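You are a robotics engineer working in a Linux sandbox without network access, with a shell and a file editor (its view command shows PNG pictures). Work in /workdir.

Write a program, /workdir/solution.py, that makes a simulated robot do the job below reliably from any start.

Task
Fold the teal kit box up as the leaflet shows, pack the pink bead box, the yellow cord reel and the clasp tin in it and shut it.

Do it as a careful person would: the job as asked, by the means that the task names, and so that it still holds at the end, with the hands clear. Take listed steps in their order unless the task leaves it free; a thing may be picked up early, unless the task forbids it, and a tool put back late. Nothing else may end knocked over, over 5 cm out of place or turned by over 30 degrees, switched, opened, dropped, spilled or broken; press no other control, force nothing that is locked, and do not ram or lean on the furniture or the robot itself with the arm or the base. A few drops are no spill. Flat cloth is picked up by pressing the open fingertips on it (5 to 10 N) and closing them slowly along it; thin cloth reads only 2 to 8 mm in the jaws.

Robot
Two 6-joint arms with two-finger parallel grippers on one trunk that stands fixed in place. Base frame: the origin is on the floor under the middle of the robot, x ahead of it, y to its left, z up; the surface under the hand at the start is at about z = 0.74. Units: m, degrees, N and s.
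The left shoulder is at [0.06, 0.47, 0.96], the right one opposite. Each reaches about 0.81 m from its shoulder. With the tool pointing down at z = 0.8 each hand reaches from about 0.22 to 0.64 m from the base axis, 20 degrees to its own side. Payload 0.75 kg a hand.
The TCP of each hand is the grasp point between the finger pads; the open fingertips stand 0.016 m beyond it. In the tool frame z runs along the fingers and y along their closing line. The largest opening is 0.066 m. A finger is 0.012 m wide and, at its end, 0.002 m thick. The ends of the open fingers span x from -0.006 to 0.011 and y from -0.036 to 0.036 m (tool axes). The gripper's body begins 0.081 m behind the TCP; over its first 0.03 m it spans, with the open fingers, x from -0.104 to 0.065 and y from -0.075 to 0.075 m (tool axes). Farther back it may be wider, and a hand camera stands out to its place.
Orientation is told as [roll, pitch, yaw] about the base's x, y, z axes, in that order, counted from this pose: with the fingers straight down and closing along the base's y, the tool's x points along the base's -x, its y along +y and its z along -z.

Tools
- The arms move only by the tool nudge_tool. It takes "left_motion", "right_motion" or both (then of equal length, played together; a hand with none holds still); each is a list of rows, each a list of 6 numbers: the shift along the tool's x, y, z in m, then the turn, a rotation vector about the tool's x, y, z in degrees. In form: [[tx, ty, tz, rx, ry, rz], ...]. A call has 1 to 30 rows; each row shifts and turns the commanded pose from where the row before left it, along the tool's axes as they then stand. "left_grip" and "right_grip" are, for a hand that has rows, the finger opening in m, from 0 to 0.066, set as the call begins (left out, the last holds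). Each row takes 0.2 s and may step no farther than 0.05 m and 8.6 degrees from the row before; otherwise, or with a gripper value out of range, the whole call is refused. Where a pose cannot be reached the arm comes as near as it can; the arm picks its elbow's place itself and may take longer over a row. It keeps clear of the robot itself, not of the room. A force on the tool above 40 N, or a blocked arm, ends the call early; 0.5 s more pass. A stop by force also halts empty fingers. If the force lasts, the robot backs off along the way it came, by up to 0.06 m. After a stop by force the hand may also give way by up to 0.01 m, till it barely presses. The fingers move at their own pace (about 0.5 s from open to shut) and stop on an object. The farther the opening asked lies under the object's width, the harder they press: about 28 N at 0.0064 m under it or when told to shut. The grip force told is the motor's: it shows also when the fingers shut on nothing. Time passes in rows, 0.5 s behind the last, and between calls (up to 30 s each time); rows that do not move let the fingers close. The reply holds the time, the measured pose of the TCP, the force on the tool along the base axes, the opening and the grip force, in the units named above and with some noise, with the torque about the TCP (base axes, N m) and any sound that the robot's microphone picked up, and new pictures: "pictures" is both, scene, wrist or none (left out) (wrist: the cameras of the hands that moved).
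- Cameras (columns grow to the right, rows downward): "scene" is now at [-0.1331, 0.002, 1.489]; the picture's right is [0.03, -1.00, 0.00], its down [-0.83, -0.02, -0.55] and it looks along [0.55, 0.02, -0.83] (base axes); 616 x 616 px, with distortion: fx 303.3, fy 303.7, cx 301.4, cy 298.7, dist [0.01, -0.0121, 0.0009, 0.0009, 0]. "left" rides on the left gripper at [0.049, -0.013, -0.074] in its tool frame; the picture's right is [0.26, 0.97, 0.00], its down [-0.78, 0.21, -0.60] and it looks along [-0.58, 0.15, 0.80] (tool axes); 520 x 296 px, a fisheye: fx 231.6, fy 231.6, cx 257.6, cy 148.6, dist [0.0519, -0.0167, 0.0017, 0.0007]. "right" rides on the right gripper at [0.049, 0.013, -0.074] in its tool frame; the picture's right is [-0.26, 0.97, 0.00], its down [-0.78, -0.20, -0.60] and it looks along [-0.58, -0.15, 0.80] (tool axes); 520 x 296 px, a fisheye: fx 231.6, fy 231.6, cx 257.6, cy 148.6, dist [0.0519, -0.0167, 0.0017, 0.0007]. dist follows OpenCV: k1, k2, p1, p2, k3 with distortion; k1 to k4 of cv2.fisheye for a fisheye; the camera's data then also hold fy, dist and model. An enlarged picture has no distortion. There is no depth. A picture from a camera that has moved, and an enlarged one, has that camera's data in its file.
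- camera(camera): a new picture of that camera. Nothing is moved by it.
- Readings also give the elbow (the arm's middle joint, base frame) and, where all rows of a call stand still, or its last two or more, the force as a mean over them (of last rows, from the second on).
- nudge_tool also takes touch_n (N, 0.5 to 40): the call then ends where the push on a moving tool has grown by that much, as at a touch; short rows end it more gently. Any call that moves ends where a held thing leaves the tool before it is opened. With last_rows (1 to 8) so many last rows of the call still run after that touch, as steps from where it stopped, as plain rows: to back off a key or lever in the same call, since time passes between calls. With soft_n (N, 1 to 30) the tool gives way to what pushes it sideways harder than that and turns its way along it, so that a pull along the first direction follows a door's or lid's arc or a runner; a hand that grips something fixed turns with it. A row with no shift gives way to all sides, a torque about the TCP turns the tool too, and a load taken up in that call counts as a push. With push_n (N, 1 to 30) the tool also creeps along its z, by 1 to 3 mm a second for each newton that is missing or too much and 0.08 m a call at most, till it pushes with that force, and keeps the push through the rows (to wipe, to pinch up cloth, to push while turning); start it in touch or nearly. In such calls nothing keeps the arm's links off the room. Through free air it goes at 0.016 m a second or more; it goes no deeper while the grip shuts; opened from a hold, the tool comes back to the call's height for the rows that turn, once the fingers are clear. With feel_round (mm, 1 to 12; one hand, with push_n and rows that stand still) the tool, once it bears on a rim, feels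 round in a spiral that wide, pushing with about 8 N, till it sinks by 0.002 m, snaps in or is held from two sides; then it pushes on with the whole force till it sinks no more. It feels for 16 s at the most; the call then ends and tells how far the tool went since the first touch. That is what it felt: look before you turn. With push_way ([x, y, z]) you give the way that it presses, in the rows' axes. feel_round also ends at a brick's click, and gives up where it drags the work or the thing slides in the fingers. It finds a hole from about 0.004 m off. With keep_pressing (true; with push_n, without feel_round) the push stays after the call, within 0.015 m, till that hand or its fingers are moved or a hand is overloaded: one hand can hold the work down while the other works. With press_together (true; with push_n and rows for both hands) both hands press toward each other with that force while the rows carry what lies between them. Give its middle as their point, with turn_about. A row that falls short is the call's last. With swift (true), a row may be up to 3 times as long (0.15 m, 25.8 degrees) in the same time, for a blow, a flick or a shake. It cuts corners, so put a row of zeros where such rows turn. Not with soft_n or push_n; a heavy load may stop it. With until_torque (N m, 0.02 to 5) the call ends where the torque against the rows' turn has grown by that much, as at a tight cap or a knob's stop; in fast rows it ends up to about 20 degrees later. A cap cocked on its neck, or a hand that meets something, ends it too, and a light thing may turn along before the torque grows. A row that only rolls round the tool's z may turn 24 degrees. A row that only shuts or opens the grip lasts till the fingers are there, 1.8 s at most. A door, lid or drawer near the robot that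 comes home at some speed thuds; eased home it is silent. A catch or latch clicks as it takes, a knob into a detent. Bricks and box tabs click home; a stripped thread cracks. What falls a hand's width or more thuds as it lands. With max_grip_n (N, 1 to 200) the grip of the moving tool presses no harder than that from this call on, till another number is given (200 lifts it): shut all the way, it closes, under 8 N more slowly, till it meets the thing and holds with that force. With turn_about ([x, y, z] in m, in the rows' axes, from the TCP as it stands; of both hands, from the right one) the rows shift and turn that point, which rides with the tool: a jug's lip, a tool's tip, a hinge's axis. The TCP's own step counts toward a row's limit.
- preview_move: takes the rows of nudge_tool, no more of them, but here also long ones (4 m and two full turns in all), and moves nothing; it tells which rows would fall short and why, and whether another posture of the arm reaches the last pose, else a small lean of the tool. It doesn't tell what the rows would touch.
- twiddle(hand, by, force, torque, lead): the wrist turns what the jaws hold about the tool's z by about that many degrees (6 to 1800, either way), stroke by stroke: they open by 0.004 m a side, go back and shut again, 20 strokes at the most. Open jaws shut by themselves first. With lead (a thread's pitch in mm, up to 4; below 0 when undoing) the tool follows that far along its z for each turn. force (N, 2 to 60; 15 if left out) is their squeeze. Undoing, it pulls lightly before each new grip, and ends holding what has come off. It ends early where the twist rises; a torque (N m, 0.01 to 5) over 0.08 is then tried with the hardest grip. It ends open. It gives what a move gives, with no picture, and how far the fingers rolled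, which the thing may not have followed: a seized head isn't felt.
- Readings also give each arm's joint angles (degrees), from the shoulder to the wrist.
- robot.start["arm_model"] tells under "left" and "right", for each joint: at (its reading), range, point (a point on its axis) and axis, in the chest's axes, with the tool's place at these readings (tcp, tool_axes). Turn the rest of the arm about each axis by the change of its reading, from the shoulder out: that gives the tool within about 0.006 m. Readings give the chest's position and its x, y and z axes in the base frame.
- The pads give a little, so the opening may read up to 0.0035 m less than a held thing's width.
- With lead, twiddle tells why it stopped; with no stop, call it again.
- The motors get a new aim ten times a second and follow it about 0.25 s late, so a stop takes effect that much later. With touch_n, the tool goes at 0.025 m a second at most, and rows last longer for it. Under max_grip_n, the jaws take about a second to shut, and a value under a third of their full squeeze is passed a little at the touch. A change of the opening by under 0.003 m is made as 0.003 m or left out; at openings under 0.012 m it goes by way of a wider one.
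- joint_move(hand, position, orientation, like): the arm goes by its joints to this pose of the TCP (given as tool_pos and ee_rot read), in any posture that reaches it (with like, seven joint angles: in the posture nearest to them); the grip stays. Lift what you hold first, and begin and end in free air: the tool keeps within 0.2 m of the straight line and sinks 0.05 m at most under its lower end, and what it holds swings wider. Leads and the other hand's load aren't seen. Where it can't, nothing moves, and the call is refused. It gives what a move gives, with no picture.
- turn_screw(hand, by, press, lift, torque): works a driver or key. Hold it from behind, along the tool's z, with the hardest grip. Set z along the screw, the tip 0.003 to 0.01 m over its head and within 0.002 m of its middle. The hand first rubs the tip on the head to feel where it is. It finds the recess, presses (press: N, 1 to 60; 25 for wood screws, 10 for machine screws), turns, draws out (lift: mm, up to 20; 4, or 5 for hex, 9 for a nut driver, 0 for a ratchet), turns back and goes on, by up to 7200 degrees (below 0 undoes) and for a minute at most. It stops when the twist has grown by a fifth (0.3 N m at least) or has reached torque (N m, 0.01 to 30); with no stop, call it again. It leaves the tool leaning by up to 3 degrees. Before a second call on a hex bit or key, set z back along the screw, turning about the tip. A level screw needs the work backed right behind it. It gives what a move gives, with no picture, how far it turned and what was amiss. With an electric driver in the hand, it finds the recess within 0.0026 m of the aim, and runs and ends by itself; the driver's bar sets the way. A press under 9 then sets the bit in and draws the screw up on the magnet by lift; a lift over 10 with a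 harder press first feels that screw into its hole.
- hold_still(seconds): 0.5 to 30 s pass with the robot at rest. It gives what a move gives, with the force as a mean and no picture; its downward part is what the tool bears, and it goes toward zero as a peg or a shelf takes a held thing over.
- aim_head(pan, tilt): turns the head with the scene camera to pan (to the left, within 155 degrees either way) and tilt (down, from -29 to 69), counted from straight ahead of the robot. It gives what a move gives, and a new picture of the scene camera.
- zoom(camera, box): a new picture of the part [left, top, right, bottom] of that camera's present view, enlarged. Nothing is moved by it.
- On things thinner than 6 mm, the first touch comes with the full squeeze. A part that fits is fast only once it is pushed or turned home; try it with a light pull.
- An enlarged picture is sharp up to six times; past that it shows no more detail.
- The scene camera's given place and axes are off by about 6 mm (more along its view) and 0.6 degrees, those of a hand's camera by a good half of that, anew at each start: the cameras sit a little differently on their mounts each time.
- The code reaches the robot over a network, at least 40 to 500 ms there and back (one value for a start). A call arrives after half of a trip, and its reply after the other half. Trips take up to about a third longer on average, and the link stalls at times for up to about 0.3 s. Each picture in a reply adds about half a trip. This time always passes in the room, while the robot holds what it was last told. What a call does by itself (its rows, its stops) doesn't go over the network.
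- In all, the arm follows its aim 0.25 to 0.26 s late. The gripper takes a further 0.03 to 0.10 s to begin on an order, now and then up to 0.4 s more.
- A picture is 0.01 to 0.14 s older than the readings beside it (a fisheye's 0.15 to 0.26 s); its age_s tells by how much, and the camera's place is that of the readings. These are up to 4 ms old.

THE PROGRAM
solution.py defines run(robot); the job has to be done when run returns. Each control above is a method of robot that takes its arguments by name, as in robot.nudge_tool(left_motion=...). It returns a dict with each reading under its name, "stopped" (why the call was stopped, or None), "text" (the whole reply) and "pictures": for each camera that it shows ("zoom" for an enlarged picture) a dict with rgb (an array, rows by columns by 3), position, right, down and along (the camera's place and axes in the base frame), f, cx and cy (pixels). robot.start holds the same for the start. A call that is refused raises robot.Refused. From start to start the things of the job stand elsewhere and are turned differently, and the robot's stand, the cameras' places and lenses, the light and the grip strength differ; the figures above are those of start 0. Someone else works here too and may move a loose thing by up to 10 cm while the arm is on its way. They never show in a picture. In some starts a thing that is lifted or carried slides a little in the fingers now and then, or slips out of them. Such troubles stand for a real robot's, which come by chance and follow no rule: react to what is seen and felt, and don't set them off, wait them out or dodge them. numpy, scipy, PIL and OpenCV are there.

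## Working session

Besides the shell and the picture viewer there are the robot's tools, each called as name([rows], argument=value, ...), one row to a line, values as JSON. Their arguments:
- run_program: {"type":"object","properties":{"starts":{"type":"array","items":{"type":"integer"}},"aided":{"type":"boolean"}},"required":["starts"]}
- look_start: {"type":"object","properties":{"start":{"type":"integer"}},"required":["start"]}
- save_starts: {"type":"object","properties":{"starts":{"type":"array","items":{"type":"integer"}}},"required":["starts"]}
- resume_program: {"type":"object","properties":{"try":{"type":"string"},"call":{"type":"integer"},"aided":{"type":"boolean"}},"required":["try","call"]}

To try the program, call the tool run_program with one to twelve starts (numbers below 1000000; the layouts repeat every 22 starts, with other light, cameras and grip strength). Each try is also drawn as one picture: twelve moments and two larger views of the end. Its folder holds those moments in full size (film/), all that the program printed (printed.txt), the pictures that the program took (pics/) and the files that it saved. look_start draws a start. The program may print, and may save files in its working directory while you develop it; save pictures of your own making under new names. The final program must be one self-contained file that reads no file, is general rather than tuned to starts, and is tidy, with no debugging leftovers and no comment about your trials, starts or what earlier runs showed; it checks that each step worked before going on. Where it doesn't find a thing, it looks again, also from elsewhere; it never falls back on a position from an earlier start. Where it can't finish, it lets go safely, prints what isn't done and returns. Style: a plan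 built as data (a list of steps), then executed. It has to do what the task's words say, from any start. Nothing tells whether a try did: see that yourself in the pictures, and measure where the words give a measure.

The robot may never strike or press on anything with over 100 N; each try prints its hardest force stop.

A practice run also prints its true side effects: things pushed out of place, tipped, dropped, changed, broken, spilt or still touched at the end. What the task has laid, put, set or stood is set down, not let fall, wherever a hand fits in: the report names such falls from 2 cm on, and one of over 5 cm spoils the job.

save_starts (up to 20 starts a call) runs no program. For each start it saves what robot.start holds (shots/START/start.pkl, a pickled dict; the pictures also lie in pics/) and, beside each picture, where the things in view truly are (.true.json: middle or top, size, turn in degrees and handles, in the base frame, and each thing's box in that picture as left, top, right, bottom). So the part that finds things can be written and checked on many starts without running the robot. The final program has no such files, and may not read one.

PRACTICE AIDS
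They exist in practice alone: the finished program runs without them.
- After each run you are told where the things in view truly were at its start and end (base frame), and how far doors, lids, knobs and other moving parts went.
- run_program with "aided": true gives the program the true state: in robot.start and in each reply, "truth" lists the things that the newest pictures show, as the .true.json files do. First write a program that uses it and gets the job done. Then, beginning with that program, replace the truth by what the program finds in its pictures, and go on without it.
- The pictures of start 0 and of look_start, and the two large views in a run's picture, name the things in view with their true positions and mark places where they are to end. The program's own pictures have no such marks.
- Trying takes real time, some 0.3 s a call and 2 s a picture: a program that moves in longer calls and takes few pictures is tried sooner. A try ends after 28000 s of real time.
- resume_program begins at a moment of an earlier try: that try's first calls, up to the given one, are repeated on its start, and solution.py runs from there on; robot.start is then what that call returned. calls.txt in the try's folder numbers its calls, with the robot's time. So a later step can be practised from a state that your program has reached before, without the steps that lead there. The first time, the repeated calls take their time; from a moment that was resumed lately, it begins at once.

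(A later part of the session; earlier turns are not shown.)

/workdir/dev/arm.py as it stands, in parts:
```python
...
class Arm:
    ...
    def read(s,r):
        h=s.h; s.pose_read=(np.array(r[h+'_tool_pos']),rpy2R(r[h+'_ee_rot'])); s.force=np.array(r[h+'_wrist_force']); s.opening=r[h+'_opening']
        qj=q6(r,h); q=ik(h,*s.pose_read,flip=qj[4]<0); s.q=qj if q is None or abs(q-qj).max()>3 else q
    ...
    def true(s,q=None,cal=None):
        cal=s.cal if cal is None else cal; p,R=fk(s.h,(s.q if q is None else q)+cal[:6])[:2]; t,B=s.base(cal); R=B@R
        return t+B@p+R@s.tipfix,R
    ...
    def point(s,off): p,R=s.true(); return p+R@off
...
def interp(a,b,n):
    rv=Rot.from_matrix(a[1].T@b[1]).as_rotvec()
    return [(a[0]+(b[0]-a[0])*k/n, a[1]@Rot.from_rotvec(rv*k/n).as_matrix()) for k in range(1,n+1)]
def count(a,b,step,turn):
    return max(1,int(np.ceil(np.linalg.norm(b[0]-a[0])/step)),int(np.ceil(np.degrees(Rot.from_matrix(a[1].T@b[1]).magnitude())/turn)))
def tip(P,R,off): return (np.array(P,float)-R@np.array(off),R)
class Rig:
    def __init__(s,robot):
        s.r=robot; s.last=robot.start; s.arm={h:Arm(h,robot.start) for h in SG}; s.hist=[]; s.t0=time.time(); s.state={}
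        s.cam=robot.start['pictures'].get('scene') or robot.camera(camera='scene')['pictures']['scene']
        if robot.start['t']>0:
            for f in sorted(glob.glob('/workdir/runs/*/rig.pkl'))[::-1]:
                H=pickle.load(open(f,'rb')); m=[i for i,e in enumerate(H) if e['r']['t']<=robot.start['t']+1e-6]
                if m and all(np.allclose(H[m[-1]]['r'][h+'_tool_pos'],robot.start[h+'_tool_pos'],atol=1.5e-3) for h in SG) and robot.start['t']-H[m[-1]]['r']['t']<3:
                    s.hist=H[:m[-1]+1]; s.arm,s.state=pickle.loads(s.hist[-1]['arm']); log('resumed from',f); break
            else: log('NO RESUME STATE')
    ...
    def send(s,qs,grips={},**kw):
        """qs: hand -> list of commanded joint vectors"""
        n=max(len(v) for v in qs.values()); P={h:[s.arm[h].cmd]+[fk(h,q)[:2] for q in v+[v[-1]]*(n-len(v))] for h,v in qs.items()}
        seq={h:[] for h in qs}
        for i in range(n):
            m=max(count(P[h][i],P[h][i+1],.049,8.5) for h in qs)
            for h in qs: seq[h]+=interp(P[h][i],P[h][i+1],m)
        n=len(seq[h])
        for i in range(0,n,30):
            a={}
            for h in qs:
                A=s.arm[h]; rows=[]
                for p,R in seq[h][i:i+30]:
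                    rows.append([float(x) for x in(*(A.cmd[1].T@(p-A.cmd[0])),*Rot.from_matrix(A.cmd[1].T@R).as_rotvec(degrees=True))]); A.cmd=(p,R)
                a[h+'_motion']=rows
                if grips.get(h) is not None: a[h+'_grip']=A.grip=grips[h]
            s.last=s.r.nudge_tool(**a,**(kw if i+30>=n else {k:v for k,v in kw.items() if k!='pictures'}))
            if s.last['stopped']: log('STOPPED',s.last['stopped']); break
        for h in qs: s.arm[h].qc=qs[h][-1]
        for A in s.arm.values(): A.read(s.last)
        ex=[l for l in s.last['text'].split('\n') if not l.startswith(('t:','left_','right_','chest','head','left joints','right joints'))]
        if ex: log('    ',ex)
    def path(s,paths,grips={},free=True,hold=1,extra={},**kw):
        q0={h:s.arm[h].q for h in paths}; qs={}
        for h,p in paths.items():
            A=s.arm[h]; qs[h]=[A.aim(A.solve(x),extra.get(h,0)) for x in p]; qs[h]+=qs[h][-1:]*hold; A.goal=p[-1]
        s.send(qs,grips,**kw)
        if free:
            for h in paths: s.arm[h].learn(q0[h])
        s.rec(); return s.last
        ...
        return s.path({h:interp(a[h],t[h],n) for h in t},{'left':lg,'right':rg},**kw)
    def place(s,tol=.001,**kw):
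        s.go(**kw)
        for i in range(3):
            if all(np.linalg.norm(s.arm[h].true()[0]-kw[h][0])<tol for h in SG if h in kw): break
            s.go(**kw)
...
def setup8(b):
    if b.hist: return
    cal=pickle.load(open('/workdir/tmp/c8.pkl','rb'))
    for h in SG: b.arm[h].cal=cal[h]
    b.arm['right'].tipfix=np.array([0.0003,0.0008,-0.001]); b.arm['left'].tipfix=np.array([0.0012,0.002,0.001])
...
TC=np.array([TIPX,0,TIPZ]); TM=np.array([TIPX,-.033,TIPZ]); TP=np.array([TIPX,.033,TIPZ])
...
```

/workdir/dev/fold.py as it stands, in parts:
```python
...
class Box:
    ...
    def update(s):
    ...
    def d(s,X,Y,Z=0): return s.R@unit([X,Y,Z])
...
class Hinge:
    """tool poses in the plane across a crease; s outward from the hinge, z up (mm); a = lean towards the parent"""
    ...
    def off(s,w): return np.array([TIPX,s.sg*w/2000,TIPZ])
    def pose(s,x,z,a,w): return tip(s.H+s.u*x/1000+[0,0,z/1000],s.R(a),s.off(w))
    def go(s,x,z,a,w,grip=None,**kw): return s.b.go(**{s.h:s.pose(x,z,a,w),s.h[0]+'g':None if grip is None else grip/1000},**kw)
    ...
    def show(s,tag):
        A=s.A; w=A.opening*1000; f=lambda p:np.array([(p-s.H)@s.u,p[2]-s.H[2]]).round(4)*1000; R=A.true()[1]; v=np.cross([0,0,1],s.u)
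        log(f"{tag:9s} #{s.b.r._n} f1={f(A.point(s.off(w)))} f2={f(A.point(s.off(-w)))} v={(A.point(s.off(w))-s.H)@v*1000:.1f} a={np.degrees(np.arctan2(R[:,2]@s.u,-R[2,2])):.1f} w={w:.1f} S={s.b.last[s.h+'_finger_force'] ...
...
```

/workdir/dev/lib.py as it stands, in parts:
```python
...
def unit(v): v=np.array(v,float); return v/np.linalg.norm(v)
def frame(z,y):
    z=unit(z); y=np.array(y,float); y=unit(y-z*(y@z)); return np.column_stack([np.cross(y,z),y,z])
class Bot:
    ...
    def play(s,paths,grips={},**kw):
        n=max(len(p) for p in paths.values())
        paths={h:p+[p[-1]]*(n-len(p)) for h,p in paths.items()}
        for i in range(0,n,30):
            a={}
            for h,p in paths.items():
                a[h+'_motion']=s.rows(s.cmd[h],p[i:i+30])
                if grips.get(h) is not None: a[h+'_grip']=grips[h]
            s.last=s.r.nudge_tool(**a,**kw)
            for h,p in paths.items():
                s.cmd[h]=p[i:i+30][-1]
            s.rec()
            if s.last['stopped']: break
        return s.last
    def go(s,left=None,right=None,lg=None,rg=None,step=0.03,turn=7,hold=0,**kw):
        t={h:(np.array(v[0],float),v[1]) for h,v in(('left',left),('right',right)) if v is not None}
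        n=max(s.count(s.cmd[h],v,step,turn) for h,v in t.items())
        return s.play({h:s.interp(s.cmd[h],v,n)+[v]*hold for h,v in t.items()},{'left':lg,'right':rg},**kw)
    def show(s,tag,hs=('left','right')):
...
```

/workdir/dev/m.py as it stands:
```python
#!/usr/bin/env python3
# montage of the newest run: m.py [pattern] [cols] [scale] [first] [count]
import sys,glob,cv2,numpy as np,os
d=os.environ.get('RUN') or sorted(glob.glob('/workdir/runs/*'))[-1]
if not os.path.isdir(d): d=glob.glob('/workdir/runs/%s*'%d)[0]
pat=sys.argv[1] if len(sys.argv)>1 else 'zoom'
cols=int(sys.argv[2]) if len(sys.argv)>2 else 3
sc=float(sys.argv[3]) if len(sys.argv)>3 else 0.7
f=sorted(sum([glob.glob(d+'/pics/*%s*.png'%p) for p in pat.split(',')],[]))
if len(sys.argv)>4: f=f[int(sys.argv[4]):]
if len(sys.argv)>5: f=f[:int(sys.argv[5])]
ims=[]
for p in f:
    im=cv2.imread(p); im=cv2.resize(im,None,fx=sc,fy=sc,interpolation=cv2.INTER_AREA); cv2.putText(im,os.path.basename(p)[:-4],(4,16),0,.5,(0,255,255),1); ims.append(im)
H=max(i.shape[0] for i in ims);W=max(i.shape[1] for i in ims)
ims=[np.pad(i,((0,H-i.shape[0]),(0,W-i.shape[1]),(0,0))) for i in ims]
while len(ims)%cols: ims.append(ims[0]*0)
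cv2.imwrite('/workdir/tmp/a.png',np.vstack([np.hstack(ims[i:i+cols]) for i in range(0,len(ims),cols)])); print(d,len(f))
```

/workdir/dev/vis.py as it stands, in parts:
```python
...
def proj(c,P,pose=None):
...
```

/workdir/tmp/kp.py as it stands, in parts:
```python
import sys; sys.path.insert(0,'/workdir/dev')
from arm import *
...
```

```bash
cd /workdir; dev/l; dev/m.py right,left 5 0.5 2
```

```text
resumed from /workdir/runs/015_start8/rig.pkl
box [460.7  60.5] -0.4 6 lf=22.3 rfe=0.7 rlw=19.7 rs=12.9
--- over 0 -303 1
above     #8 f1=[-2.9 11.4] f2=[46.7 11.2] v=-0.2 a=-0.2 w=49.6 S=0.1 F=[-2.   2.4 -2. ] lfe=0.6 lf=22.3 rfe=0.7 rlw=19.7
down      #9 f1=[-3.9  2.6] f2=[45.5  2. ] v=1.2 a=-0.6 w=49.4 S=0.0 F=[0. 0. 5.] lfe=0.6 lf=22.3 rfe=0.7 rlw=19.7
squeeze   #10 f1=[0.4 2.7] f2=[39.8  2.2] v=0.9 a=-0.7 w=39.4 S=13.3 F=[ 0.5  0.1 11.1] lf=22.5 rfe=0.7 rlw=19.7
STOPPED stopped in row 3 (right hand): the held thing left the tool; the commanded pose is now the measured one
     ['stopped in row 3 (right hand): the held thing left the tool; the commanded pose is now the measured one']
raise     #11 f1=[ 3.6 12.3] f2=[25.6 12.1] v=2.5 a=-0.6 w=22.0 S=13.5 F=[ 1.3 -1.4  5.3] lfe=0.6 lf=37.1 rfe=0.7 rlw=19.7
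raise     #12 f1=[ 3.8 15.8] f2=[21.8 15.7] v=2.3 a=-0.2 w=18.0 S=12.7 F=[ 2.9 -0.7  4.2] lfe=0.6 lf=43.3 rfe=0.7 rlw=19.6
raise     #13 f1=[-0.3 23.4] f2=[10.3 23.3] v=0.6 a=-0.5 w=10.6 S=13.9 F=[ 2.8 -0.1  4.9] lf=58.2 rfe=0.7 rlw=19.6
lean      #14 f1=[-16.   27.2] f2=[-11.4  28.8] v=1.3 a=18.9 w=4.8 S=13.7 F=[-2.  -4.5 14.5] lf=95.2 rfe=0.7 rlw=19.6
lean      #15 f1=[-17.4  21.9] f2=[-15.6  23.2] v=0.8 a=34.1 w=2.2 S=14.6 F=[-1.6 -2.  11.9] lf=123.7 rfe=0.7 rlw=19.6
lean      #16 f1=[-19.4  17.1] f2=[-18.   18.7] v=0.5 a=47.6 w=2.2 S=14.7 F=[ 1.2 -2.3 10.3] lf=138.5 rfe=0.7 rlw=19.6
lean      #17 f1=[-9.2 24.9] f2=[-7.  25.7] v=0.5 a=19.5 w=2.3 S=15.2 F=[-3.9  1.9  8.9] lf=110.6 rfe=0.7 rlw=19.6
lean      #18 f1=[-0.  27.4] f2=[ 2.2 27.4] v=0.3 a=-0.3 w=2.2 S=14.6 F=[-1.2 -1.   9. ] lf=90.2 rfe=0.7 rlw=19.6
open      #19 f1=[-22.7  26.6] f2=[27.3 26. ] v=0.1 a=-0.7 w=50.0 S=0.0 F=[-1.1  0.4  0.4] lf=73.6 rfe=0.7 rlw=19.6
box [459.4  56.8] -0.3 5 lfe=0.6 lf=73.6 rfe=0.7 rlw=19.6
--- over -82 -236 -1
above     #25 f1=[-2.4 11.6] f2=[47.6 11.6] v=0.4 a=0.0 w=50.0 S=0.1 F=[-2.7 -2.6 -2.5] lf=73.6 rfe=0.7 rlw=19.6 rs=12.9
down      #26 f1=[-0.6  3.1] f2=[49.   3.1] v=0.7 a=-0.0 w=49.6 S=0.0 F=[ 2.3  3.8 10.4] lf=73.5 rfe=0.7 rlw=19.6 rs=12.9
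squeeze   #27 f1=[3.3 3.3] f2=[42.7  3.1] v=0.1 a=-0.2 w=39.4 S=25.0 F=[ 3.5  4.6 13.7] lf=73.5 rfe=0.7 rlw=20.5 rs=12.9
raise     #28 f1=[ 6.1 21.4] f2=[18.5 21.2] v=-5.3 a=-0.8 w=12.4 S=24.7 F=[5.8 3.  9.6] lf=73.3 rfe=0.7 rlw=49.8 rs=12.9
raise     #29 f1=[-0.7 30. ] f2=[ 4.7 29.9] v=-5.5 a=-1.1 w=5.4 S=25.2 F=[2.1 0.1 7.2] lf=73.3 rfe=0.7 rlw=70.2 rs=12.9
raise     #30 f1=[-3.9 34.5] f2=[-1.7 34.4] v=-2.3 a=-0.8 w=2.2 S=24.7 F=[1.5 2.  0. ] lf=73.3 rfe=0.7 rlw=86
lean      #31 f1=[-16.5  29.4] f2=[-14.7  30.2] v=-2.4 a=24.3 w=2.0 S=24.9 F=[1.2 0.  8.7] llw=0.6 lf=73.3 rfe=0.7 rlw=112.8
lean      #32 f1=[-3.9 32. ] f2=[-1.9 32. ] v=-2.7 a=-0.5 w=2.0 S=24.9 F=[-3.5 -3.9  3.8] llw=0.5 lf=73.3 rfe=0.7 rlw=88.6
open      #33 f1=[-25.   31.2] f2=[25. 31.] v=-0.9 a=-0.1 w=50.0 S=0.1 F=[-0.9 -0.7 -0.4] llw=0.5 lf=73.3 rfe=0.7 rlw=58.4
box [466.8  58.9] -0.9 5 lfe=0.6 llw=0.5 lf=73.3 rfe=0.7 rlw=58.4
--- over -86.6 30 1
above     #41 f1=[-3.  10.7] f2=[57.7 10.7] v=0.4 a=0.0 w=60.7 S=0.0 F=[ 0.2  1.1 -0.9] llw=0.5 lf=73.3 rfe=0.7 rlw=58.4 rs=12.9
down      #42 f1=[-1.5  1.2] f2=[59.2  1. ] v=0.6 a=-0.2 w=60.7 S=0.2 F=[-0.3  0.4  2. ] llw=0.5 lf=73.3 rfe=0.7 rlw=58.4 rs=12.9
squeeze   #43 f1=[11.7  6. ] f2=[45.7  5.7] v=3.1 a=-0.5 w=34.0 S=24.6 F=[ 4.3 -3.  12.7] fw=1 llw=0.5 lf=73.3 rfe=0.5 rlw=58.3 rs=19.5
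raise     #44 f1=[10. 16.] f2=[29.9 15.9] v=4.3 a=-0.3 w=19.9 S=24.9 F=[ 3.2 -0.7  5.3] fw=0.4 llw=0.5 lf=73.2 rfe=0.5 rlw=58.3 rs=31.9
raise     #45 f1=[ 4.5 23.6] f2=[18.4 23.6] v=0.8 a=-0.0 w=13.9 S=25.3 F=[ 2.2 -0.3  2.3] ls=0.6 lf=73.2 rfe=0.5 rlw=58.2 rs=42.5
raise     #46 f1=[-1.8 33.7] f2=[ 6.1 33.7] v=0.2 a=0.2 w=7.9 S=25.8 F=[-0.1  0.1  1.2] ls=0.6 lf=73.2 rfe=0.5 rlw=58.2 rs=59.7
lean      #47 f1=[-23.4  39.1] f2=[-19.1  41. ] v=0.1 a=24.0 w=4.6 S=25.2 F=[ 2.3 -3.5  6.3] ls=0.9 lf=73.2 rfe=0.5 rlw=58.2 rs=98.8
/workdir/runs/016_start8 20
```

```bash
cd /workdir
ls tmp; python3 - <<'E'
import json,glob,numpy as np
for s in range(22):
    T={}
    for f in glob.glob(f'/workdir/shots/{s}/pics/*.true.json'):
        for t in json.load(open(f))['things']: T[t['name']]=t
    b=T['teal kit box']; a=np.radians(b['yaw']-180); R=np.array([[np.cos(a),-np.sin(a)],[np.sin(a),np.cos(a)]])
    print(s,b['centre'][:2],b['yaw'],{k.split()[0]:T[k]['centre'][:2] for k in T if not k.startswith('teal')})
E
```

```text
a.png
b.png
c8.pkl
cal1.py
cal14.pkl
cal2.py
cal8.pkl
fing.py
kp.py
ortho.npy
ortho.py
ov.py
ov0.png
ov1.png
shape.py
0 [0.422, 0.07] 150.0 {'pink': [0.323, 0.322], 'yellow': [0.531, 0.311], 'clasp': [0.506, -0.431]}
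1 [0.351, -0.028] -12.0 {'pink': [0.333, 0.405], 'yellow': [0.632, 0.269], 'clasp': [0.389, -0.368]}
2 [0.38, 0.095] 177.0 {'pink': [0.36, 0.435], 'yellow': [0.619, 0.251], 'clasp': [0.365, -0.405]}
3 [0.427, 0.072] 160.0 {'pink': [0.34, 0.351], 'yellow': [0.49, 0.353], 'clasp': [0.387, -0.326]}
4 [0.429, 0.093] 157.0 {'pink': [0.539, 0.351], 'yellow': [0.405, 0.453], 'clasp': [0.463, -0.356]}
5 [0.446, -0.091] -174.0 {'pink': [0.437, 0.188], 'yellow': [0.56, 0.31], 'clasp': [0.508, -0.548]}
6 [0.462, 0.085] -170.0 {'pink': [0.641, 0.409], 'yellow': [0.652, 0.222], 'clasp': [0.5, -0.32]}
7 [0.493, 0.036] -179.0 {'pink': [0.445, 0.3], 'yellow': [0.688, 0.299], 'clasp': [0.388, -0.459]}
8 [0.446, 0.062] 180.0 {'pink': [0.488, 0.357], 'yellow': [0.666, 0.228], 'clasp': [0.611, -0.292]}
9 [0.358, 0.136] 160.0 {'pink': [0.442, 0.38], 'yellow': [0.628, 0.377], 'clasp': [0.415, -0.223]}
10 [0.41, 0.066] -175.0 {'pink': [0.426, 0.381], 'yellow': [0.558, 0.289], 'clasp': [0.536, -0.46]}
11 [0.42, 0.0] -169.0 {'pink': [0.443, 0.27], 'yellow': [0.578, 0.316], 'clasp': [0.495, -0.449]}
12 [0.396, -0.041] 175.0 {'pink': [0.558, 0.284], 'yellow': [0.307, 0.268], 'clasp': [0.39, -0.469]}
13 [0.414, 0.115] 174.0 {'pink': [0.323, 0.427], 'yellow': [0.602, 0.328], 'clasp': [0.599, -0.318]}
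14 [0.46, 0.003] -176.0 {'pink': [0.471, 0.276], 'yellow': [0.478, 0.402], 'clasp': [0.425, -0.452]}
15 [0.404, 0.073] 163.0 {'pink': [0.309, 0.324], 'yellow': [0.504, 0.325], 'clasp': [0.445, -0.31]}
16 [0.452, 0.176] 165.0 {'pink': [0.551, 0.524], 'yellow': [0.632, 0.421], 'clasp': [0.382, -0.336]}
17 [0.412, -0.098] 175.0 {'pink': [0.556, 0.135], 'yellow': [0.486, 0.297], 'clasp': [0.529, -0.469]}
18 [0.399, 0.09] -163.0 {'pink': [0.335, 0.373], 'yellow': [0.504, 0.323], 'clasp': [0.455, -0.309]}
19 [0.316, 0.027] 148.0 {'pink': [0.469, 0.272], 'yellow': [0.544, 0.19], 'clasp': [0.366, -0.345]}
20 [0.459, 0.112] 179.0 {'pink': [0.312, 0.377], 'yellow': [0.618, 0.348], 'clasp': [0.494, -0.376]}
21 [0.459, 0.131] 169.0 {'pink': [0.506, 0.445], 'yellow': [0.371, 0.412], 'clasp': [0.588, -0.313]}
```

```bash
cd /workdir; cat > tmp/top.py <<'E'
import sys; sys.path.insert(0,'/workdir/dev')
from vis import *
ims=[]
xs=np.arange(.85,.15,-.004); ys=np.arange(.65,-.65,-.004); G=np.array([[x,y,.74] for x in xs for y in ys])
for s in range(22):
    st=pickle.load(open(f'/workdir/shots/{s}/start.pkl','rb')); c=st['pictures']['scene']
    uv=proj(c,G).reshape(len(xs),len(ys),2).astype('f4'); im=cv2.remap(c['rgb'],uv[...,0],uv[...,1],cv2.INTER_LINEAR)[...,::-1].copy()
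    for x in(.3,.5): cv2.line(im,(0,int((.85-x)/.004)),(8,int((.85-x)/.004)),(0,0,255))
    cv2.putText(im,str(s),(4,16),0,.6,(0,255,255),2); ims.append(im)
ims+=[ims[0]*0]*2
cv2.imwrite('/workdir/tmp/a.png',np.vstack([np.hstack(ims[i:i+4]) for i in range(0,24,4)]))
E
python3 tmp/top.py
```

```text
(no output)
```

View /workdir/tmp/a.png

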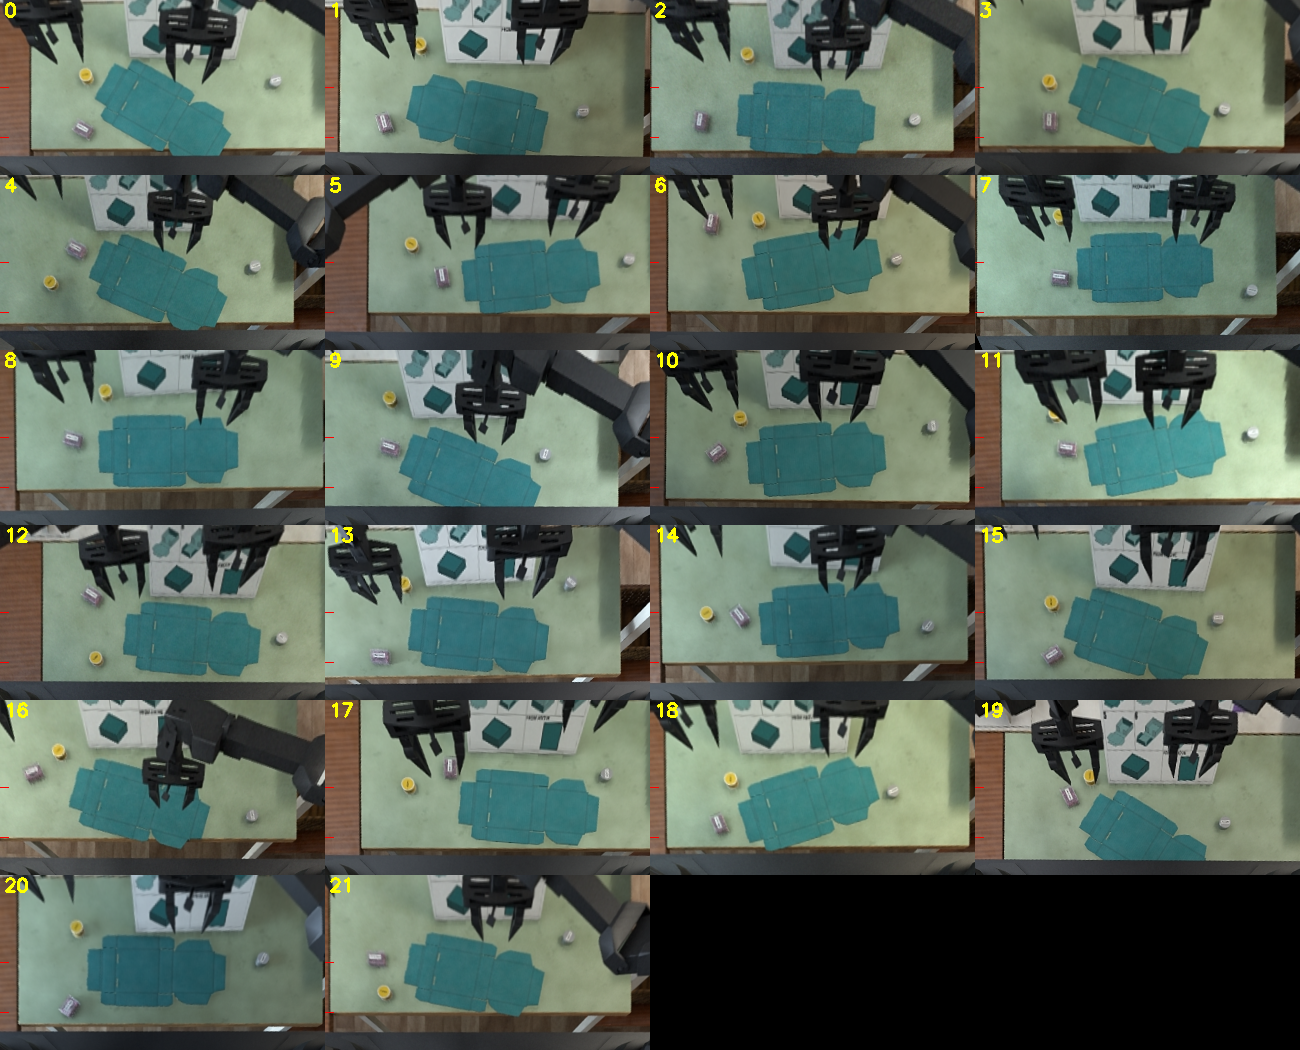

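```bash
cd /workdir; python3 - <<'E'
import re
s=open('dev/arm.py').read()
s=s.replace("""            if s.last['stopped']: log('STOPPED',s.last['stopped']); break
        for h in qs: s.arm[h].qc=qs[h][-1]
        for A in s.arm.values(): A.read(s.last)
""","""            if s.last['stopped']: break
        for h in qs: s.arm[h].qc=qs[h][-1]
        for A in s.arm.values(): A.read(s.last)
        if s.last['stopped']:
            for h in qs: A=s.arm[h]; A.cmd=A.pose_read; A.qc=A.q.copy(); A.qd=A.q.copy(); A.off=A.off*0
""")
s=s.replace("""    def place(s,tol""","""    def via(s,h,poses,grip=None,step=.03,turn=7,**kw):
        for attempt in range(3):
            A=s.arm[h]; a=A.true(A.qd); P=[]
            if attempt:
                k=min(range(len(Q)),key=lambda i:np.linalg.norm(Q[i][0]-a[0])+.002*np.degrees(Rot.from_matrix(Q[i][1].T@a[1]).magnitude())); poses=Q[min(k+1,len(Q)-1):]
            for p in poses: P+=interp(a,p,count(a,p,step,turn)); a=p
            r=s.path({h:P},{h:grip},**kw); Q=P
            if not r['stopped'] or 'left the tool' not in r['stopped']: return r
    def place(s,tol""")
open('dev/arm.py','w').write(s)
s=open('dev/fold.py').read()
s+='''
def sc(a): return np.sin(np.radians(a)),np.cos(np.radians(a))
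def hvia(G,pts,grip=None,**kw):
    kw.setdefault('free',False); return G.b.via(G.h,[G.pose(*p) for p in pts],None if grip is None else grip/1000,**kw)
def lift(b,B,h,X,Y,u,L,d=2,S=12,depth=10,a=50,sg=None):
    G=Hinge(b,h,B(X,Y,0),B.d(*u),sg); w=min(66,L+d+4); log('--- lift',X,Y,G.sg)
    G.go(-d,80,-2,w,w); G.place(-d,12,-2,w)
    hvia(G,[(-d,3-depth,-2,w)],step=.003); G.show('press')
    hvia(G,[(-d,3-depth,-2,w)],0,max_grip_n=S,hold=5); G.show('squeeze')
    w2=G.w; x=-d+(w-w2)/2
    hvia(G,[(x,3-depth,k,w2) for k in np.linspace(-2,a,11)[1:]],pictures='wrist',hold=0); G.show('lean')
    hvia(G,[(x,12,a,w2),(x,12,a,w2),(x,45,10,w2)],w2+8); G.show('open'); return G.sg
def over(b,B,h,X,Y,u,L,th,lean=48,flat=0,S=20,sg=None,keep=False):
    G=Hinge(b,h,B(X,Y,0),B.d(*u),sg); s,c=sc(th); c=L*c+1.5*s; hh=L*s; w=c+8; log('--- over',X,Y,G.sg)
    G.go(-2,45,0,w,w); G.place(-2,12,0,w)
    hvia(G,[(-2,2,0,w)],step=.003); G.show('down')
    top=L-hh+1
    hvia(G,[(-2,2,0,w)],0,max_grip_n=S,hold=3); G.show('squeeze')
    hvia(G,[(0,top-1,0,0)],step=.004); G.show('raise')
    if keep: return G
    r=G.A.point(G.off(0))[2]*1000-740; r=max(r,top); P=lambda t,r=r:(r*sc(t)[1]+1.5*sc(t)[0],r*sc(t)[0]-1.5*sc(t)[1]+1.5)
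    hvia(G,[(-r*sc(a)[0],r*sc(a)[1]-2,a,0) for a in np.linspace(0,lean,9)[1:]],pictures='wrist'); G.show('lean')
    if flat:
        hvia(G,[(*P(92+lean),25,-16)],16,pictures='wrist',step=.004); G.show('A')
        hvia(G,[(*P(150),12,-30),(*P(160),0,-30)],30,pictures='wrist',step=.004); G.show('B')
        for z in flat: hvia(G,[(-r+1,z,0,-30)],pictures='wrist',step=.004); G.show('C')
        hvia(G,[(*P(130),0,-30),(*P(95),0,-30),(8,L+15,0,-30)],pictures='wrist',step=.01); G.show('up')
    else:
        hvia(G,[(-r*sc(a)[0],r*sc(a)[1],a,0) for a in np.linspace(lean,-10,8)[1:]])
        hvia(G,[(r*sc(10)[0],r,-10,0)]*2+[(10,L+15,0,0)],30,pictures='wrist'); G.show('up')
    hvia(G,[(0,100,0,0)],free=True); return G.sg
def drag(b,B,pts,goal):
    """pts: hand -> (X,Y); goal=(x,y,yaw)"""
    def poses(c,a,z):
        Rb=rot([0,0,1],a); out={}
        for h,(X,Y) in pts.items():
            P=np.r_[c,.74+z/1000]+Rb@[X/1000,Y/1000,0]; d=unit(np.r_[P[:2]-[.06,-.47*SG[h]],0]); out[h]=tip(P,frame(d*.25-[0,0,1],np.cross([0,0,1],d)),TC)
        return out
    c=B.c[:2]; b.go(**poses(c,B.a,60),lg=0,rg=0); b.place(**poses(c,B.a,12),tol=.002); b.go(**poses(c,B.a,-4),step=.004,free=False)
    b.go(**poses(np.array(goal[:2]),goal[2],-4),step=.008,free=False)
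    for h in pts: b.show('drag',h,TC)
    b.go(**poses(np.array(goal[:2]),goal[2],60),free=False); B.update()
def park(b,h):
    b.go(**{h:([.30,-.30*SG[h],.93],R0)})
'''
open('dev/fold.py','w').write(s)
E
cat > solution.py <<'E'
import sys; sys.path.insert(0,'/workdir/dev')
from fold import *
def run(robot):
    b=Rig(robot); setup8(b); B=Box(b)
    A=b.arm['left']
    for nm,R in(('y',R0),('x',frame([0,0,-1],[1,0,0]))):
        rows=[]; p,Q=A.cmd
        for P in [[.33,.15,.85],[.33,.15,.758]]+[[x,.15,.758] for x in np.arange(.31,.17,-.01)]:
            rows.append([float(v) for v in(*(Q.T@(P-p)),*Rot.from_matrix(Q.T@R).as_rotvec(degrees=True))]); p,Q=np.array(P),R
        log(nm,robot.preview_move(left_motion=rows)['text'])
    drag(b,B,{'left':(0,60),'right':(0,-220)},(.405,.08,0)); park(b,'left')
    sg=lift(b,B,'right',0,-303,(0,-1),45); B.update()
    over(b,B,'right',0,-303,(0,-1),45,22,flat=(7,3,0,-4),sg=sg); B.update()
E
```

```text
(no output)
```

run_program(starts=[8], aided=true)

```text
start 8: the program ran to its end; ended at 75 s after 36 calls; force stops 0; side effects: none; picture: runs/017_start8/film.png
truly, at the start (base frame, m): teal kit box middle [0.446, 0.062, 0.741], turned 180.0 degrees; pink bead box middle [0.488, 0.357, 0.75], turned -105.0 degrees; teal kit box inside top [0.446, 0.06, 0.743], turned 180.0 degrees; yellow cord reel middle [0.666, 0.228, 0.75], turned 134.0 degrees; clasp tin middle [0.611, -0.292, 0.749], turned 34.0 degrees; teal kit box right lid wing middle [0.344, -0.163, 0.741], turned to 0.0 degrees (shut 90.0, open 0.0); teal kit box right back ear middle [0.333, -0.051, 0.741], turned to 0.0 degrees (shut 90.0, open 0.0); teal kit box lid middle [0.446, -0.16, 0.741], turned to 0.0 degrees (shut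 90.0, open 0.0); teal kit box back wall middle [0.446, -0.052, 0.741], turned to -0.0 degrees (shut 90.0, open 0.0); teal kit box right front ear middle [0.333, 0.174, 0.741], turned to -0.0 degrees (shut 90.0, open 0.0); teal kit box wall top middle [0.446, 0.205, 0.741], turned to -0.0 degrees (shut 90.0, open 0.0); teal kit box inner wall middle [0.446, 0.234, 0.741], turned to -0.0 degrees (shut 90.0, open 0.0); teal kit box front wall middle [0.446, 0.175, 0.741], turned to -0.0 degrees (shut 90.0, open 0.0); teal kit box lid flap middle [0.446, -0.263, 0.741], turned to 0.0 degrees (shut 90.0, open 0.0); teal kit box right side middle [0.333, 0.062, 0.741], turned to -0.0 degrees (shut 90.0, open 0.0); teal kit box left lid wing middle [0.549, -0.163, 0.741], turned to 0.0 degrees (shut 90.0, open 0.0)
truly, at the end (base frame, m): teal kit box middle [0.435, 0.115, 0.741], turned 180.0 degrees; pink bead box middle [0.488, 0.357, 0.75], turned -105.0 degrees; teal kit box inside top [0.435, 0.113, 0.743], turned 180.0 degrees; yellow cord reel middle [0.666, 0.228, 0.75], turned 134.0 degrees; clasp tin middle [0.611, -0.292, 0.749], turned 34.0 degrees; teal kit box lid flap middle [0.433, -0.195, 0.762], turned to 70.2 degrees (shut 90.0, open 0.0); teal kit box lid middle [0.433, -0.107, 0.742], turned to -0.0 degrees (shut 90.0, open 0.0); teal kit box right lid wing middle [0.331, -0.109, 0.742], turned to 0.5 degrees (shut 90.0, open 0.0); teal kit box left lid wing middle [0.536, -0.111, 0.742], turned to 0.1 degrees (shut 90.0, open 0.0); teal kit box right front ear middle [0.322, 0.228, 0.742], turned to 0.4 degrees (shut 90.0, open 0.0); teal kit box inner wall middle [0.436, 0.287, 0.742], turned to -0.0 degrees (shut 90.0, open 0.0); teal kit box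 wall top middle [0.436, 0.258, 0.742], turned to 0.0 degrees (shut 90.0, open 0.0); teal kit box front wall middle [0.435, 0.228, 0.742], turned to 0.0 degrees (shut 90.0, open 0.0); teal kit box back wall middle [0.434, 0.001, 0.742], turned to 0.0 degrees (shut 90.0, open 0.0); teal kit box right side middle [0.322, 0.115, 0.742], turned to 0.3 degrees (shut 90.0, open 0.0); teal kit box right back ear middle [0.321, 0.003, 0.742], turned to 0.0 degrees (shut 90.0, open 0.0)
truly, parts that move: teal kit box right lid wing turns from 90 (shut) to 0 (open) degrees: 0 at the start, 0 to 0.5 on the way, 0.5 at the end; teal kit box right back ear turns from 90 (shut) to 0 (open) degrees: 0 at the start, 0 to 0 on the way, 0 at the end; teal kit box lid turns from 90 (shut) to 0 (open) degrees: 0 at the start, 0 to 0.3 on the way, -0 at the end; teal kit box back wall turns from 90 (shut) to 0 (open) degrees: -0 at the start, -0 to -0 on the way, 0 at the end; teal kit box right front ear turns from 90 (shut) to 0 (open) degrees: -0 at the start, -0 to 0.4 on the way, 0.4 at the end; teal kit box wall top turns from 90 (shut) to 0 (open) degrees: -0 at the start, -0 to -0 on the way, 0 at the end; teal kit box inner wall turns from 90 (shut) to 0 (open) degrees: -0 at the start, -0 to -0 on the way, -0 at the end; teal kit box front wall turns from 90 (shut) to 0 (open) degrees: -0 at the start, -0 to -0 on the way, 0 at the end
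```

```bash
cd /workdir; dev/l
```

```text
box [446.1  61.8] -0.0 6 
y left hand would fall short: row 12, 13, 14, 15, 16 (row 12: the arm would meet the robot's body; short by 0.011 m and 0.0 degrees; no clear posture reaches the last pose from here)
x left hand would fall short: row 10, 11, 12, 13, 14, 15, 16 (row 10: the arm would meet the robot's body; short by 0.008 m and 0.0 degrees; no clear posture reaches the last pose from here)
drag       #9 l p=[410.1 137.7   2.3] e=[ 5.1 -2.3  6.3] F=[ 3.6 -3.3  0. ] lag=[ 0.2 -1.2  0.2  0.5  0.3 -0.5] 
drag       #9 r p=[ 412.1 -137.3    4.4] e=[7.1 2.7 8.4] F=[4.1 2.3 0.5] lag=[ 0.4 -1.1  0.7 -0.3 -0.2  0.4] 
box [426.9  73.8] 0.0 6 
--- lift 0 -303 1
press     #18 f1=[-4.3  2.7] f2=[46.1  0.3] v=2.8 a=-2.7 w=50.4 S=0.0 F=[ 3.8 -6.7 16.5] 
squeeze   #19 f1=[-4.1  2.7] f2=[40.   0.3] v=3.6 a=-3.1 w=44.2 S=11.6 F=[ 2.  -7.6 17.9] 
lean      #20 f1=[-3.6  4.2] f2=[23.  35.2] v=4.3 a=49.4 w=40.9 S=12.5 F=[-0.  -3.2 12.8] lf=52.4
open      #21 f1=[-4.2 43.8] f2=[46.8 52.9] v=2.9 a=10.2 w=51.8 S=0.1 F=[-2.2  3.6 -2.2] lf=23.3 rfe=0.4 rlw=0.5
box [427.3  74.6] 0.2 5 lf=23.3 rfe=0.4 rlw=0.5
--- over 0 -303 1
down      #25 f1=[-3.  3.] f2=[48.8  3. ] v=-0.1 a=0.0 w=51.8 S=0.0 F=[ 1.8 -2.3  1.9] lf=23.3 rfe=0.4 rlw=0.5
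squeeze   #26 f1=[3.9 4.2] f2=[39.8  4.1] v=1.7 a=-0.2 w=35.9 S=15.5 F=[ 3.4 -4.3 11.6] lf=24.8 rfe=0.4 rlw=0.5
raise     #27 f1=[-2.6 30.6] f2=[-0.4 30.6] v=1.1 a=-0.2 w=2.2 S=24.8 F=[ 0.6 -0.1 -0.8] lf=87.2 rfe=0.4 rlw=0.5
lean      #28 f1=[-24.   19.2] f2=[-22.7  20.7] v=2.0 a=47.9 w=2.0 S=25.3 F=[ 4.5 -3.5  4.3] lf=137.5 rfe=0.4 rlw=0.5
A         #29 f1=[-36.3  15.5] f2=[-21.7  22.4] v=1.7 a=25.3 w=16.1 S=0.0 F=[-4.3  4.3 -1.8] lf=91.4 rfe=0.4 rlw=0.5
B         #30 f1=[-58.4  13.7] f2=[-28.3  13.8] v=0.7 a=0.2 w=30.1 S=0.1 F=[-2.4  3.7 -1.4] lf=72 rfe=0.4 rlw=0.5
C         #31 f1=[-59.4   7.6] f2=[-29.3   7.6] v=0.5 a=-0.0 w=30.1 S=0.0 F=[ 1.  -1.6  1.1] lf=71.3 rfe=0.4 rlw=0.5
C         #32 f1=[-60.1   4.1] f2=[-30.    4.1] v=0.6 a=-0.0 w=30.1 S=0.0 F=[ 0.7 -1.4  1.4] lf=71.2 rfe=0.4 rlw=0.5
C         #33 f1=[-60.    2.9] f2=[-30.1   2.8] v=0.8 a=-0.1 w=29.9 S=0.0 F=[ 1.8 -1.5  5.4] lf=71.2 rfe=0.4 rlw=0.5
C         #34 f1=[-60.9   2.7] f2=[-31.3   2.6] v=1.8 a=-0.2 w=29.6 S=0.0 F=[ 3.6 -3.4 11.5] lf=71.4 rfe=0.4 rlw=0.5
up        #35 f1=[-23.6  60.5] f2=[ 6.5 60.3] v=1.6 a=-0.3 w=30.1 S=0.1 F=[-0.5  3.1 -0.7] lf=70.2 rfe=0.4 rlw=0.5
box [434.7 114.7] -0.3 6 lf=70.2 rfe=0.4 rlw=0.5
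```

```bash
cd /workdir
cat > solution.py <<'E'
import sys; sys.path.insert(0,'/workdir/dev')
from fold import *
def flatten(b,B,h,X,Y,u,L,sg=None):
    G=Hinge(b,h,B(X,Y,0),B.d(*u),sg); d=L+4; log('--- flat',X,Y,G.sg); z=-7
    G.go(-d,80,-2,66,66); G.place(-d,12,-2,66)
    hvia(G,[(-d,z,-2,66)],step=.003); G.show('press')
    for w,a in((56,28),(42,28),(32,22),(26,14),(24,8),(24,3)):
        hvia(G,[(-d,z,a,w)],w,max_grip_n=200,turn=5,pictures='wrist'); G.show('w%d'%w)
    hvia(G,[(-d,12,10,24),(-d+15,40,10,24),(-d+35,70,0,24)],pictures='wrist',step=.01); G.show('up')
def run(robot):
    b=Rig(robot); setup8(b); B=Box(b)
    flatten(b,B,'right',0,-303,(0,-1),45); B.update()
E
```

```text
(no output)
```

resume_program(try="017_start8", call=36, aided=true)

```text
start 8: the program ran to its end; ended at 101 s after 15 calls; force stops 0; side effects: none; picture: runs/018_start8/film.png
truly, at the start (base frame, m): teal kit box middle [0.446, 0.062, 0.741], turned 180.0 degrees; pink bead box middle [0.488, 0.357, 0.75], turned -105.0 degrees; teal kit box inside top [0.446, 0.06, 0.743], turned 180.0 degrees; yellow cord reel middle [0.666, 0.228, 0.75], turned 134.0 degrees; clasp tin middle [0.611, -0.292, 0.749], turned 34.0 degrees; teal kit box right lid wing middle [0.344, -0.163, 0.741], turned to 0.0 degrees (shut 90.0, open 0.0); teal kit box right back ear middle [0.333, -0.051, 0.741], turned to 0.0 degrees (shut 90.0, open 0.0); teal kit box lid middle [0.446, -0.16, 0.741], turned to 0.0 degrees (shut 90.0, open 0.0); teal kit box back wall middle [0.446, -0.052, 0.741], turned to -0.0 degrees (shut 90.0, open 0.0); teal kit box right front ear middle [0.333, 0.174, 0.741], turned to -0.0 degrees (shut 90.0, open 0.0); teal kit box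 wall top middle [0.446, 0.205, 0.741], turned to -0.0 degrees (shut 90.0, open 0.0); teal kit box inner wall middle [0.446, 0.234, 0.741], turned to -0.0 degrees (shut 90.0, open 0.0); teal kit box front wall middle [0.446, 0.175, 0.741], turned to -0.0 degrees (shut 90.0, open 0.0); teal kit box lid flap middle [0.446, -0.263, 0.741], turned to 0.0 degrees (shut 90.0, open 0.0); teal kit box right side middle [0.333, 0.062, 0.741], turned to -0.0 degrees (shut 90.0, open 0.0); teal kit box left lid wing middle [0.549, -0.163, 0.741], turned to 0.0 degrees (shut 90.0, open 0.0)
truly, at the end (base frame, m): teal kit box middle [0.442, 0.143, 0.742], turned 179.0 degrees; pink bead box middle [0.488, 0.378, 0.75], turned -91.0 degrees; teal kit box inside top [0.442, 0.142, 0.743], turned 179.0 degrees; yellow cord reel middle [0.666, 0.228, 0.75], turned 134.0 degrees; clasp tin middle [0.611, -0.292, 0.749], turned 34.0 degrees; teal kit box lid flap middle [0.436, -0.166, 0.762], turned to 71.2 degrees (shut 90.0, open 0.0); teal kit box lid middle [0.438, -0.078, 0.741], turned to 0.0 degrees (shut 90.0, open 0.0); teal kit box left lid wing middle [0.54, -0.083, 0.742], turned to 0.2 degrees (shut 90.0, open 0.0); teal kit box right lid wing middle [0.335, -0.079, 0.742], turned to 0.5 degrees (shut 90.0, open 0.0); teal kit box right front ear middle [0.331, 0.258, 0.742], turned to 0.4 degrees (shut 90.0, open 0.0); teal kit box back wall middle [0.44, 0.03, 0.741], turned to -0.0 degrees (shut 90.0, open 0.0); teal kit box wall top middle [0.445, 0.286, 0.741], turned to 0.0 degrees (shut 90.0, open 0.0); teal kit box inner wall middle [0.445, 0.316, 0.742], turned to 0.0 degrees (shut 90.0, open 0.0); teal kit box front wall middle [0.444, 0.257, 0.741], turned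 to -0.0 degrees (shut 90.0, open 0.0); teal kit box right side middle [0.329, 0.145, 0.742], turned to 0.3 degrees (shut 90.0, open 0.0); teal kit box left back ear middle [0.553, 0.029, 0.742], turned to 0.1 degrees (shut 90.0, open 0.0)
truly, parts that move: teal kit box right lid wing turns from 90 (shut) to 0 (open) degrees: 0 at the start, 0 to 0.5 on the way, 0.5 at the end; teal kit box right back ear turns from 90 (shut) to 0 (open) degrees: 0 at the start, 0 to 0 on the way, 0 at the end; teal kit box lid turns from 90 (shut) to 0 (open) degrees: 0 at the start, 0 to 0.3 on the way, 0 at the end; teal kit box back wall turns from 90 (shut) to 0 (open) degrees: -0 at the start, -0 to -0 on the way, -0 at the end; teal kit box right front ear turns from 90 (shut) to 0 (open) degrees: -0 at the start, -0 to 0.4 on the way, 0.4 at the end; teal kit box wall top turns from 90 (shut) to 0 (open) degrees: -0 at the start, -0 to -0 on the way, 0 at the end; teal kit box inner wall turns from 90 (shut) to 0 (open) degrees: -0 at the start, -0 to -0 on the way, 0 at the end; teal kit box front wall turns from 90 (shut) to 0 (open) degrees: -0 at the start, -0 to -0 on the way, -0 at the end
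```

```bash
cd /workdir; dev/l; dev/m.py right 3 0.8 1
```

```text
resumed from /workdir/runs/017_start8/rig.pkl
box [434.7 114.7] -0.3 6 lf=70.2 rfe=0.4 rlw=0.5
--- flat 0 -303 1
press     #8 f1=[-51.2   2.8] f2=[14.7  0.2] v=3.8 a=-2.3 w=66.0 S=0.0 F=[  8.6 -12.4  15.6] lf=70.2 rfe=0.4 rlw=0.5
w56       #9 f1=[-50.2   3.2] f2=[-1.3 28.8] v=6.5 a=27.6 w=55.2 S=0.0 F=[ 6.2 -4.3  9. ] lf=95.7 rfe=0.4 rlw=0.5
w42       #10 f1=[-47.5   3.2] f2=[-11.5  22.3] v=7.6 a=27.9 w=40.8 S=0.1 F=[ 9.1 -4.9 11.2] lf=105.9 rfe=0.4 rlw=0.5
w32       #11 f1=[-47.1   3.1] f2=[-18.3  14.9] v=7.2 a=22.2 w=31.1 S=0.1 F=[-0.2  3.   8.4] lf=107.6 rfe=0.4 rlw=0.5
w26       #12 f1=[-48.2   3.1] f2=[-23.4   9.2] v=7.2 a=13.8 w=25.6 S=0.0 F=[-0.2  3.1  7.4] lf=98.5 rfe=0.4 rlw=0.5
w24       #13 f1=[-49.9   3. ] f2=[-24.2   6.4] v=7.1 a=7.6 w=25.9 S=0.1 F=[-1.1  2.6  6.7] lf=92.8 rfe=0.4 rlw=0.5
w24       #14 f1=[-49.2   2.8] f2=[-25.1   3.9] v=7.3 a=2.6 w=24.2 S=3.4 F=[-0.   2.6  5.9] lf=93.1 rfe=0.4 rlw=0.5
up        #15 f1=[-13.9  69. ] f2=[ 9.  69.1] v=0.5 a=0.2 w=22.9 S=0.0 F=[-3.6  3.1 -1.4] lf=71.2 rfe=0.4 rlw=0.5
box [442.1 143.5] -1.2 6 lf=71.2 rfe=0.4 rlw=0.5
/workdir/runs/018_start8 6
```

```bash
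cd /workdir; cat >> dev/fold.py <<'E'
def reach_R(h,P,tilt=.25,y=None):
    d=unit(np.r_[P[:2]-[.06,-.47*SG[h]],0]); return frame(d*tilt-[0,0,1],np.cross([0,0,1],d) if y is None else y)
def hold(b,h,P,R=None,depth=14):
    R=reach_R(h,P) if R is None else R; Z=np.array([0,0,.001])
    b.go(**{h:tip(P+80*Z,R,TC),h[0]+'g':0}); b.place(**{h:tip(P+12*Z,R,TC)},tol=.003); b.go(**{h:tip(P-depth*Z,R,TC)},step=.005,free=False); b.show('hold',h,TC,P)
def unhold(b,h,up=.09):
    A=b.arm[h]; p,R=A.true(); b.go(**{h:(p+[0,0,up],R)},free=False)
E
cat > solution.py <<'E'
import sys; sys.path.insert(0,'/workdir/dev')
from fold import *
def flatten(b,B,h,X,Y,u,L,sg=None):
    G=Hinge(b,h,B(X,Y,0),B.d(*u),sg); log('--- flat',X,Y,G.sg); r=L-9
    P=lambda t:(r*sc(t)[1]+3.5*sc(t)[0],r*sc(t)[0]-1.5*sc(t)[1]+1.5)
    G.go(28,80,0,0,0); G.place(28,r,0,0)
    for t0,t in((90,120),(120,140),(140,155),(155,165),(165,175),(175,185),(185,195)):
        hvia(G,[(*P(k),0,0) for k in np.linspace(t0,t,4)],pictures='wrist',step=.006); G.show('t%d'%t)
    hvia(G,[(*P(k),0,0) for k in (170,150,130,110,90,70)]+[(28,80,0,0)],pictures='wrist',step=.01); G.show('up')
def run(robot):
    b=Rig(robot); setup8(b); B=Box(b)
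    hold(b,'left',B(0,0,3))
    flatten(b,B,'right',0,-303,(0,-1),45); B.update()
E
```

```text
(no output)
```

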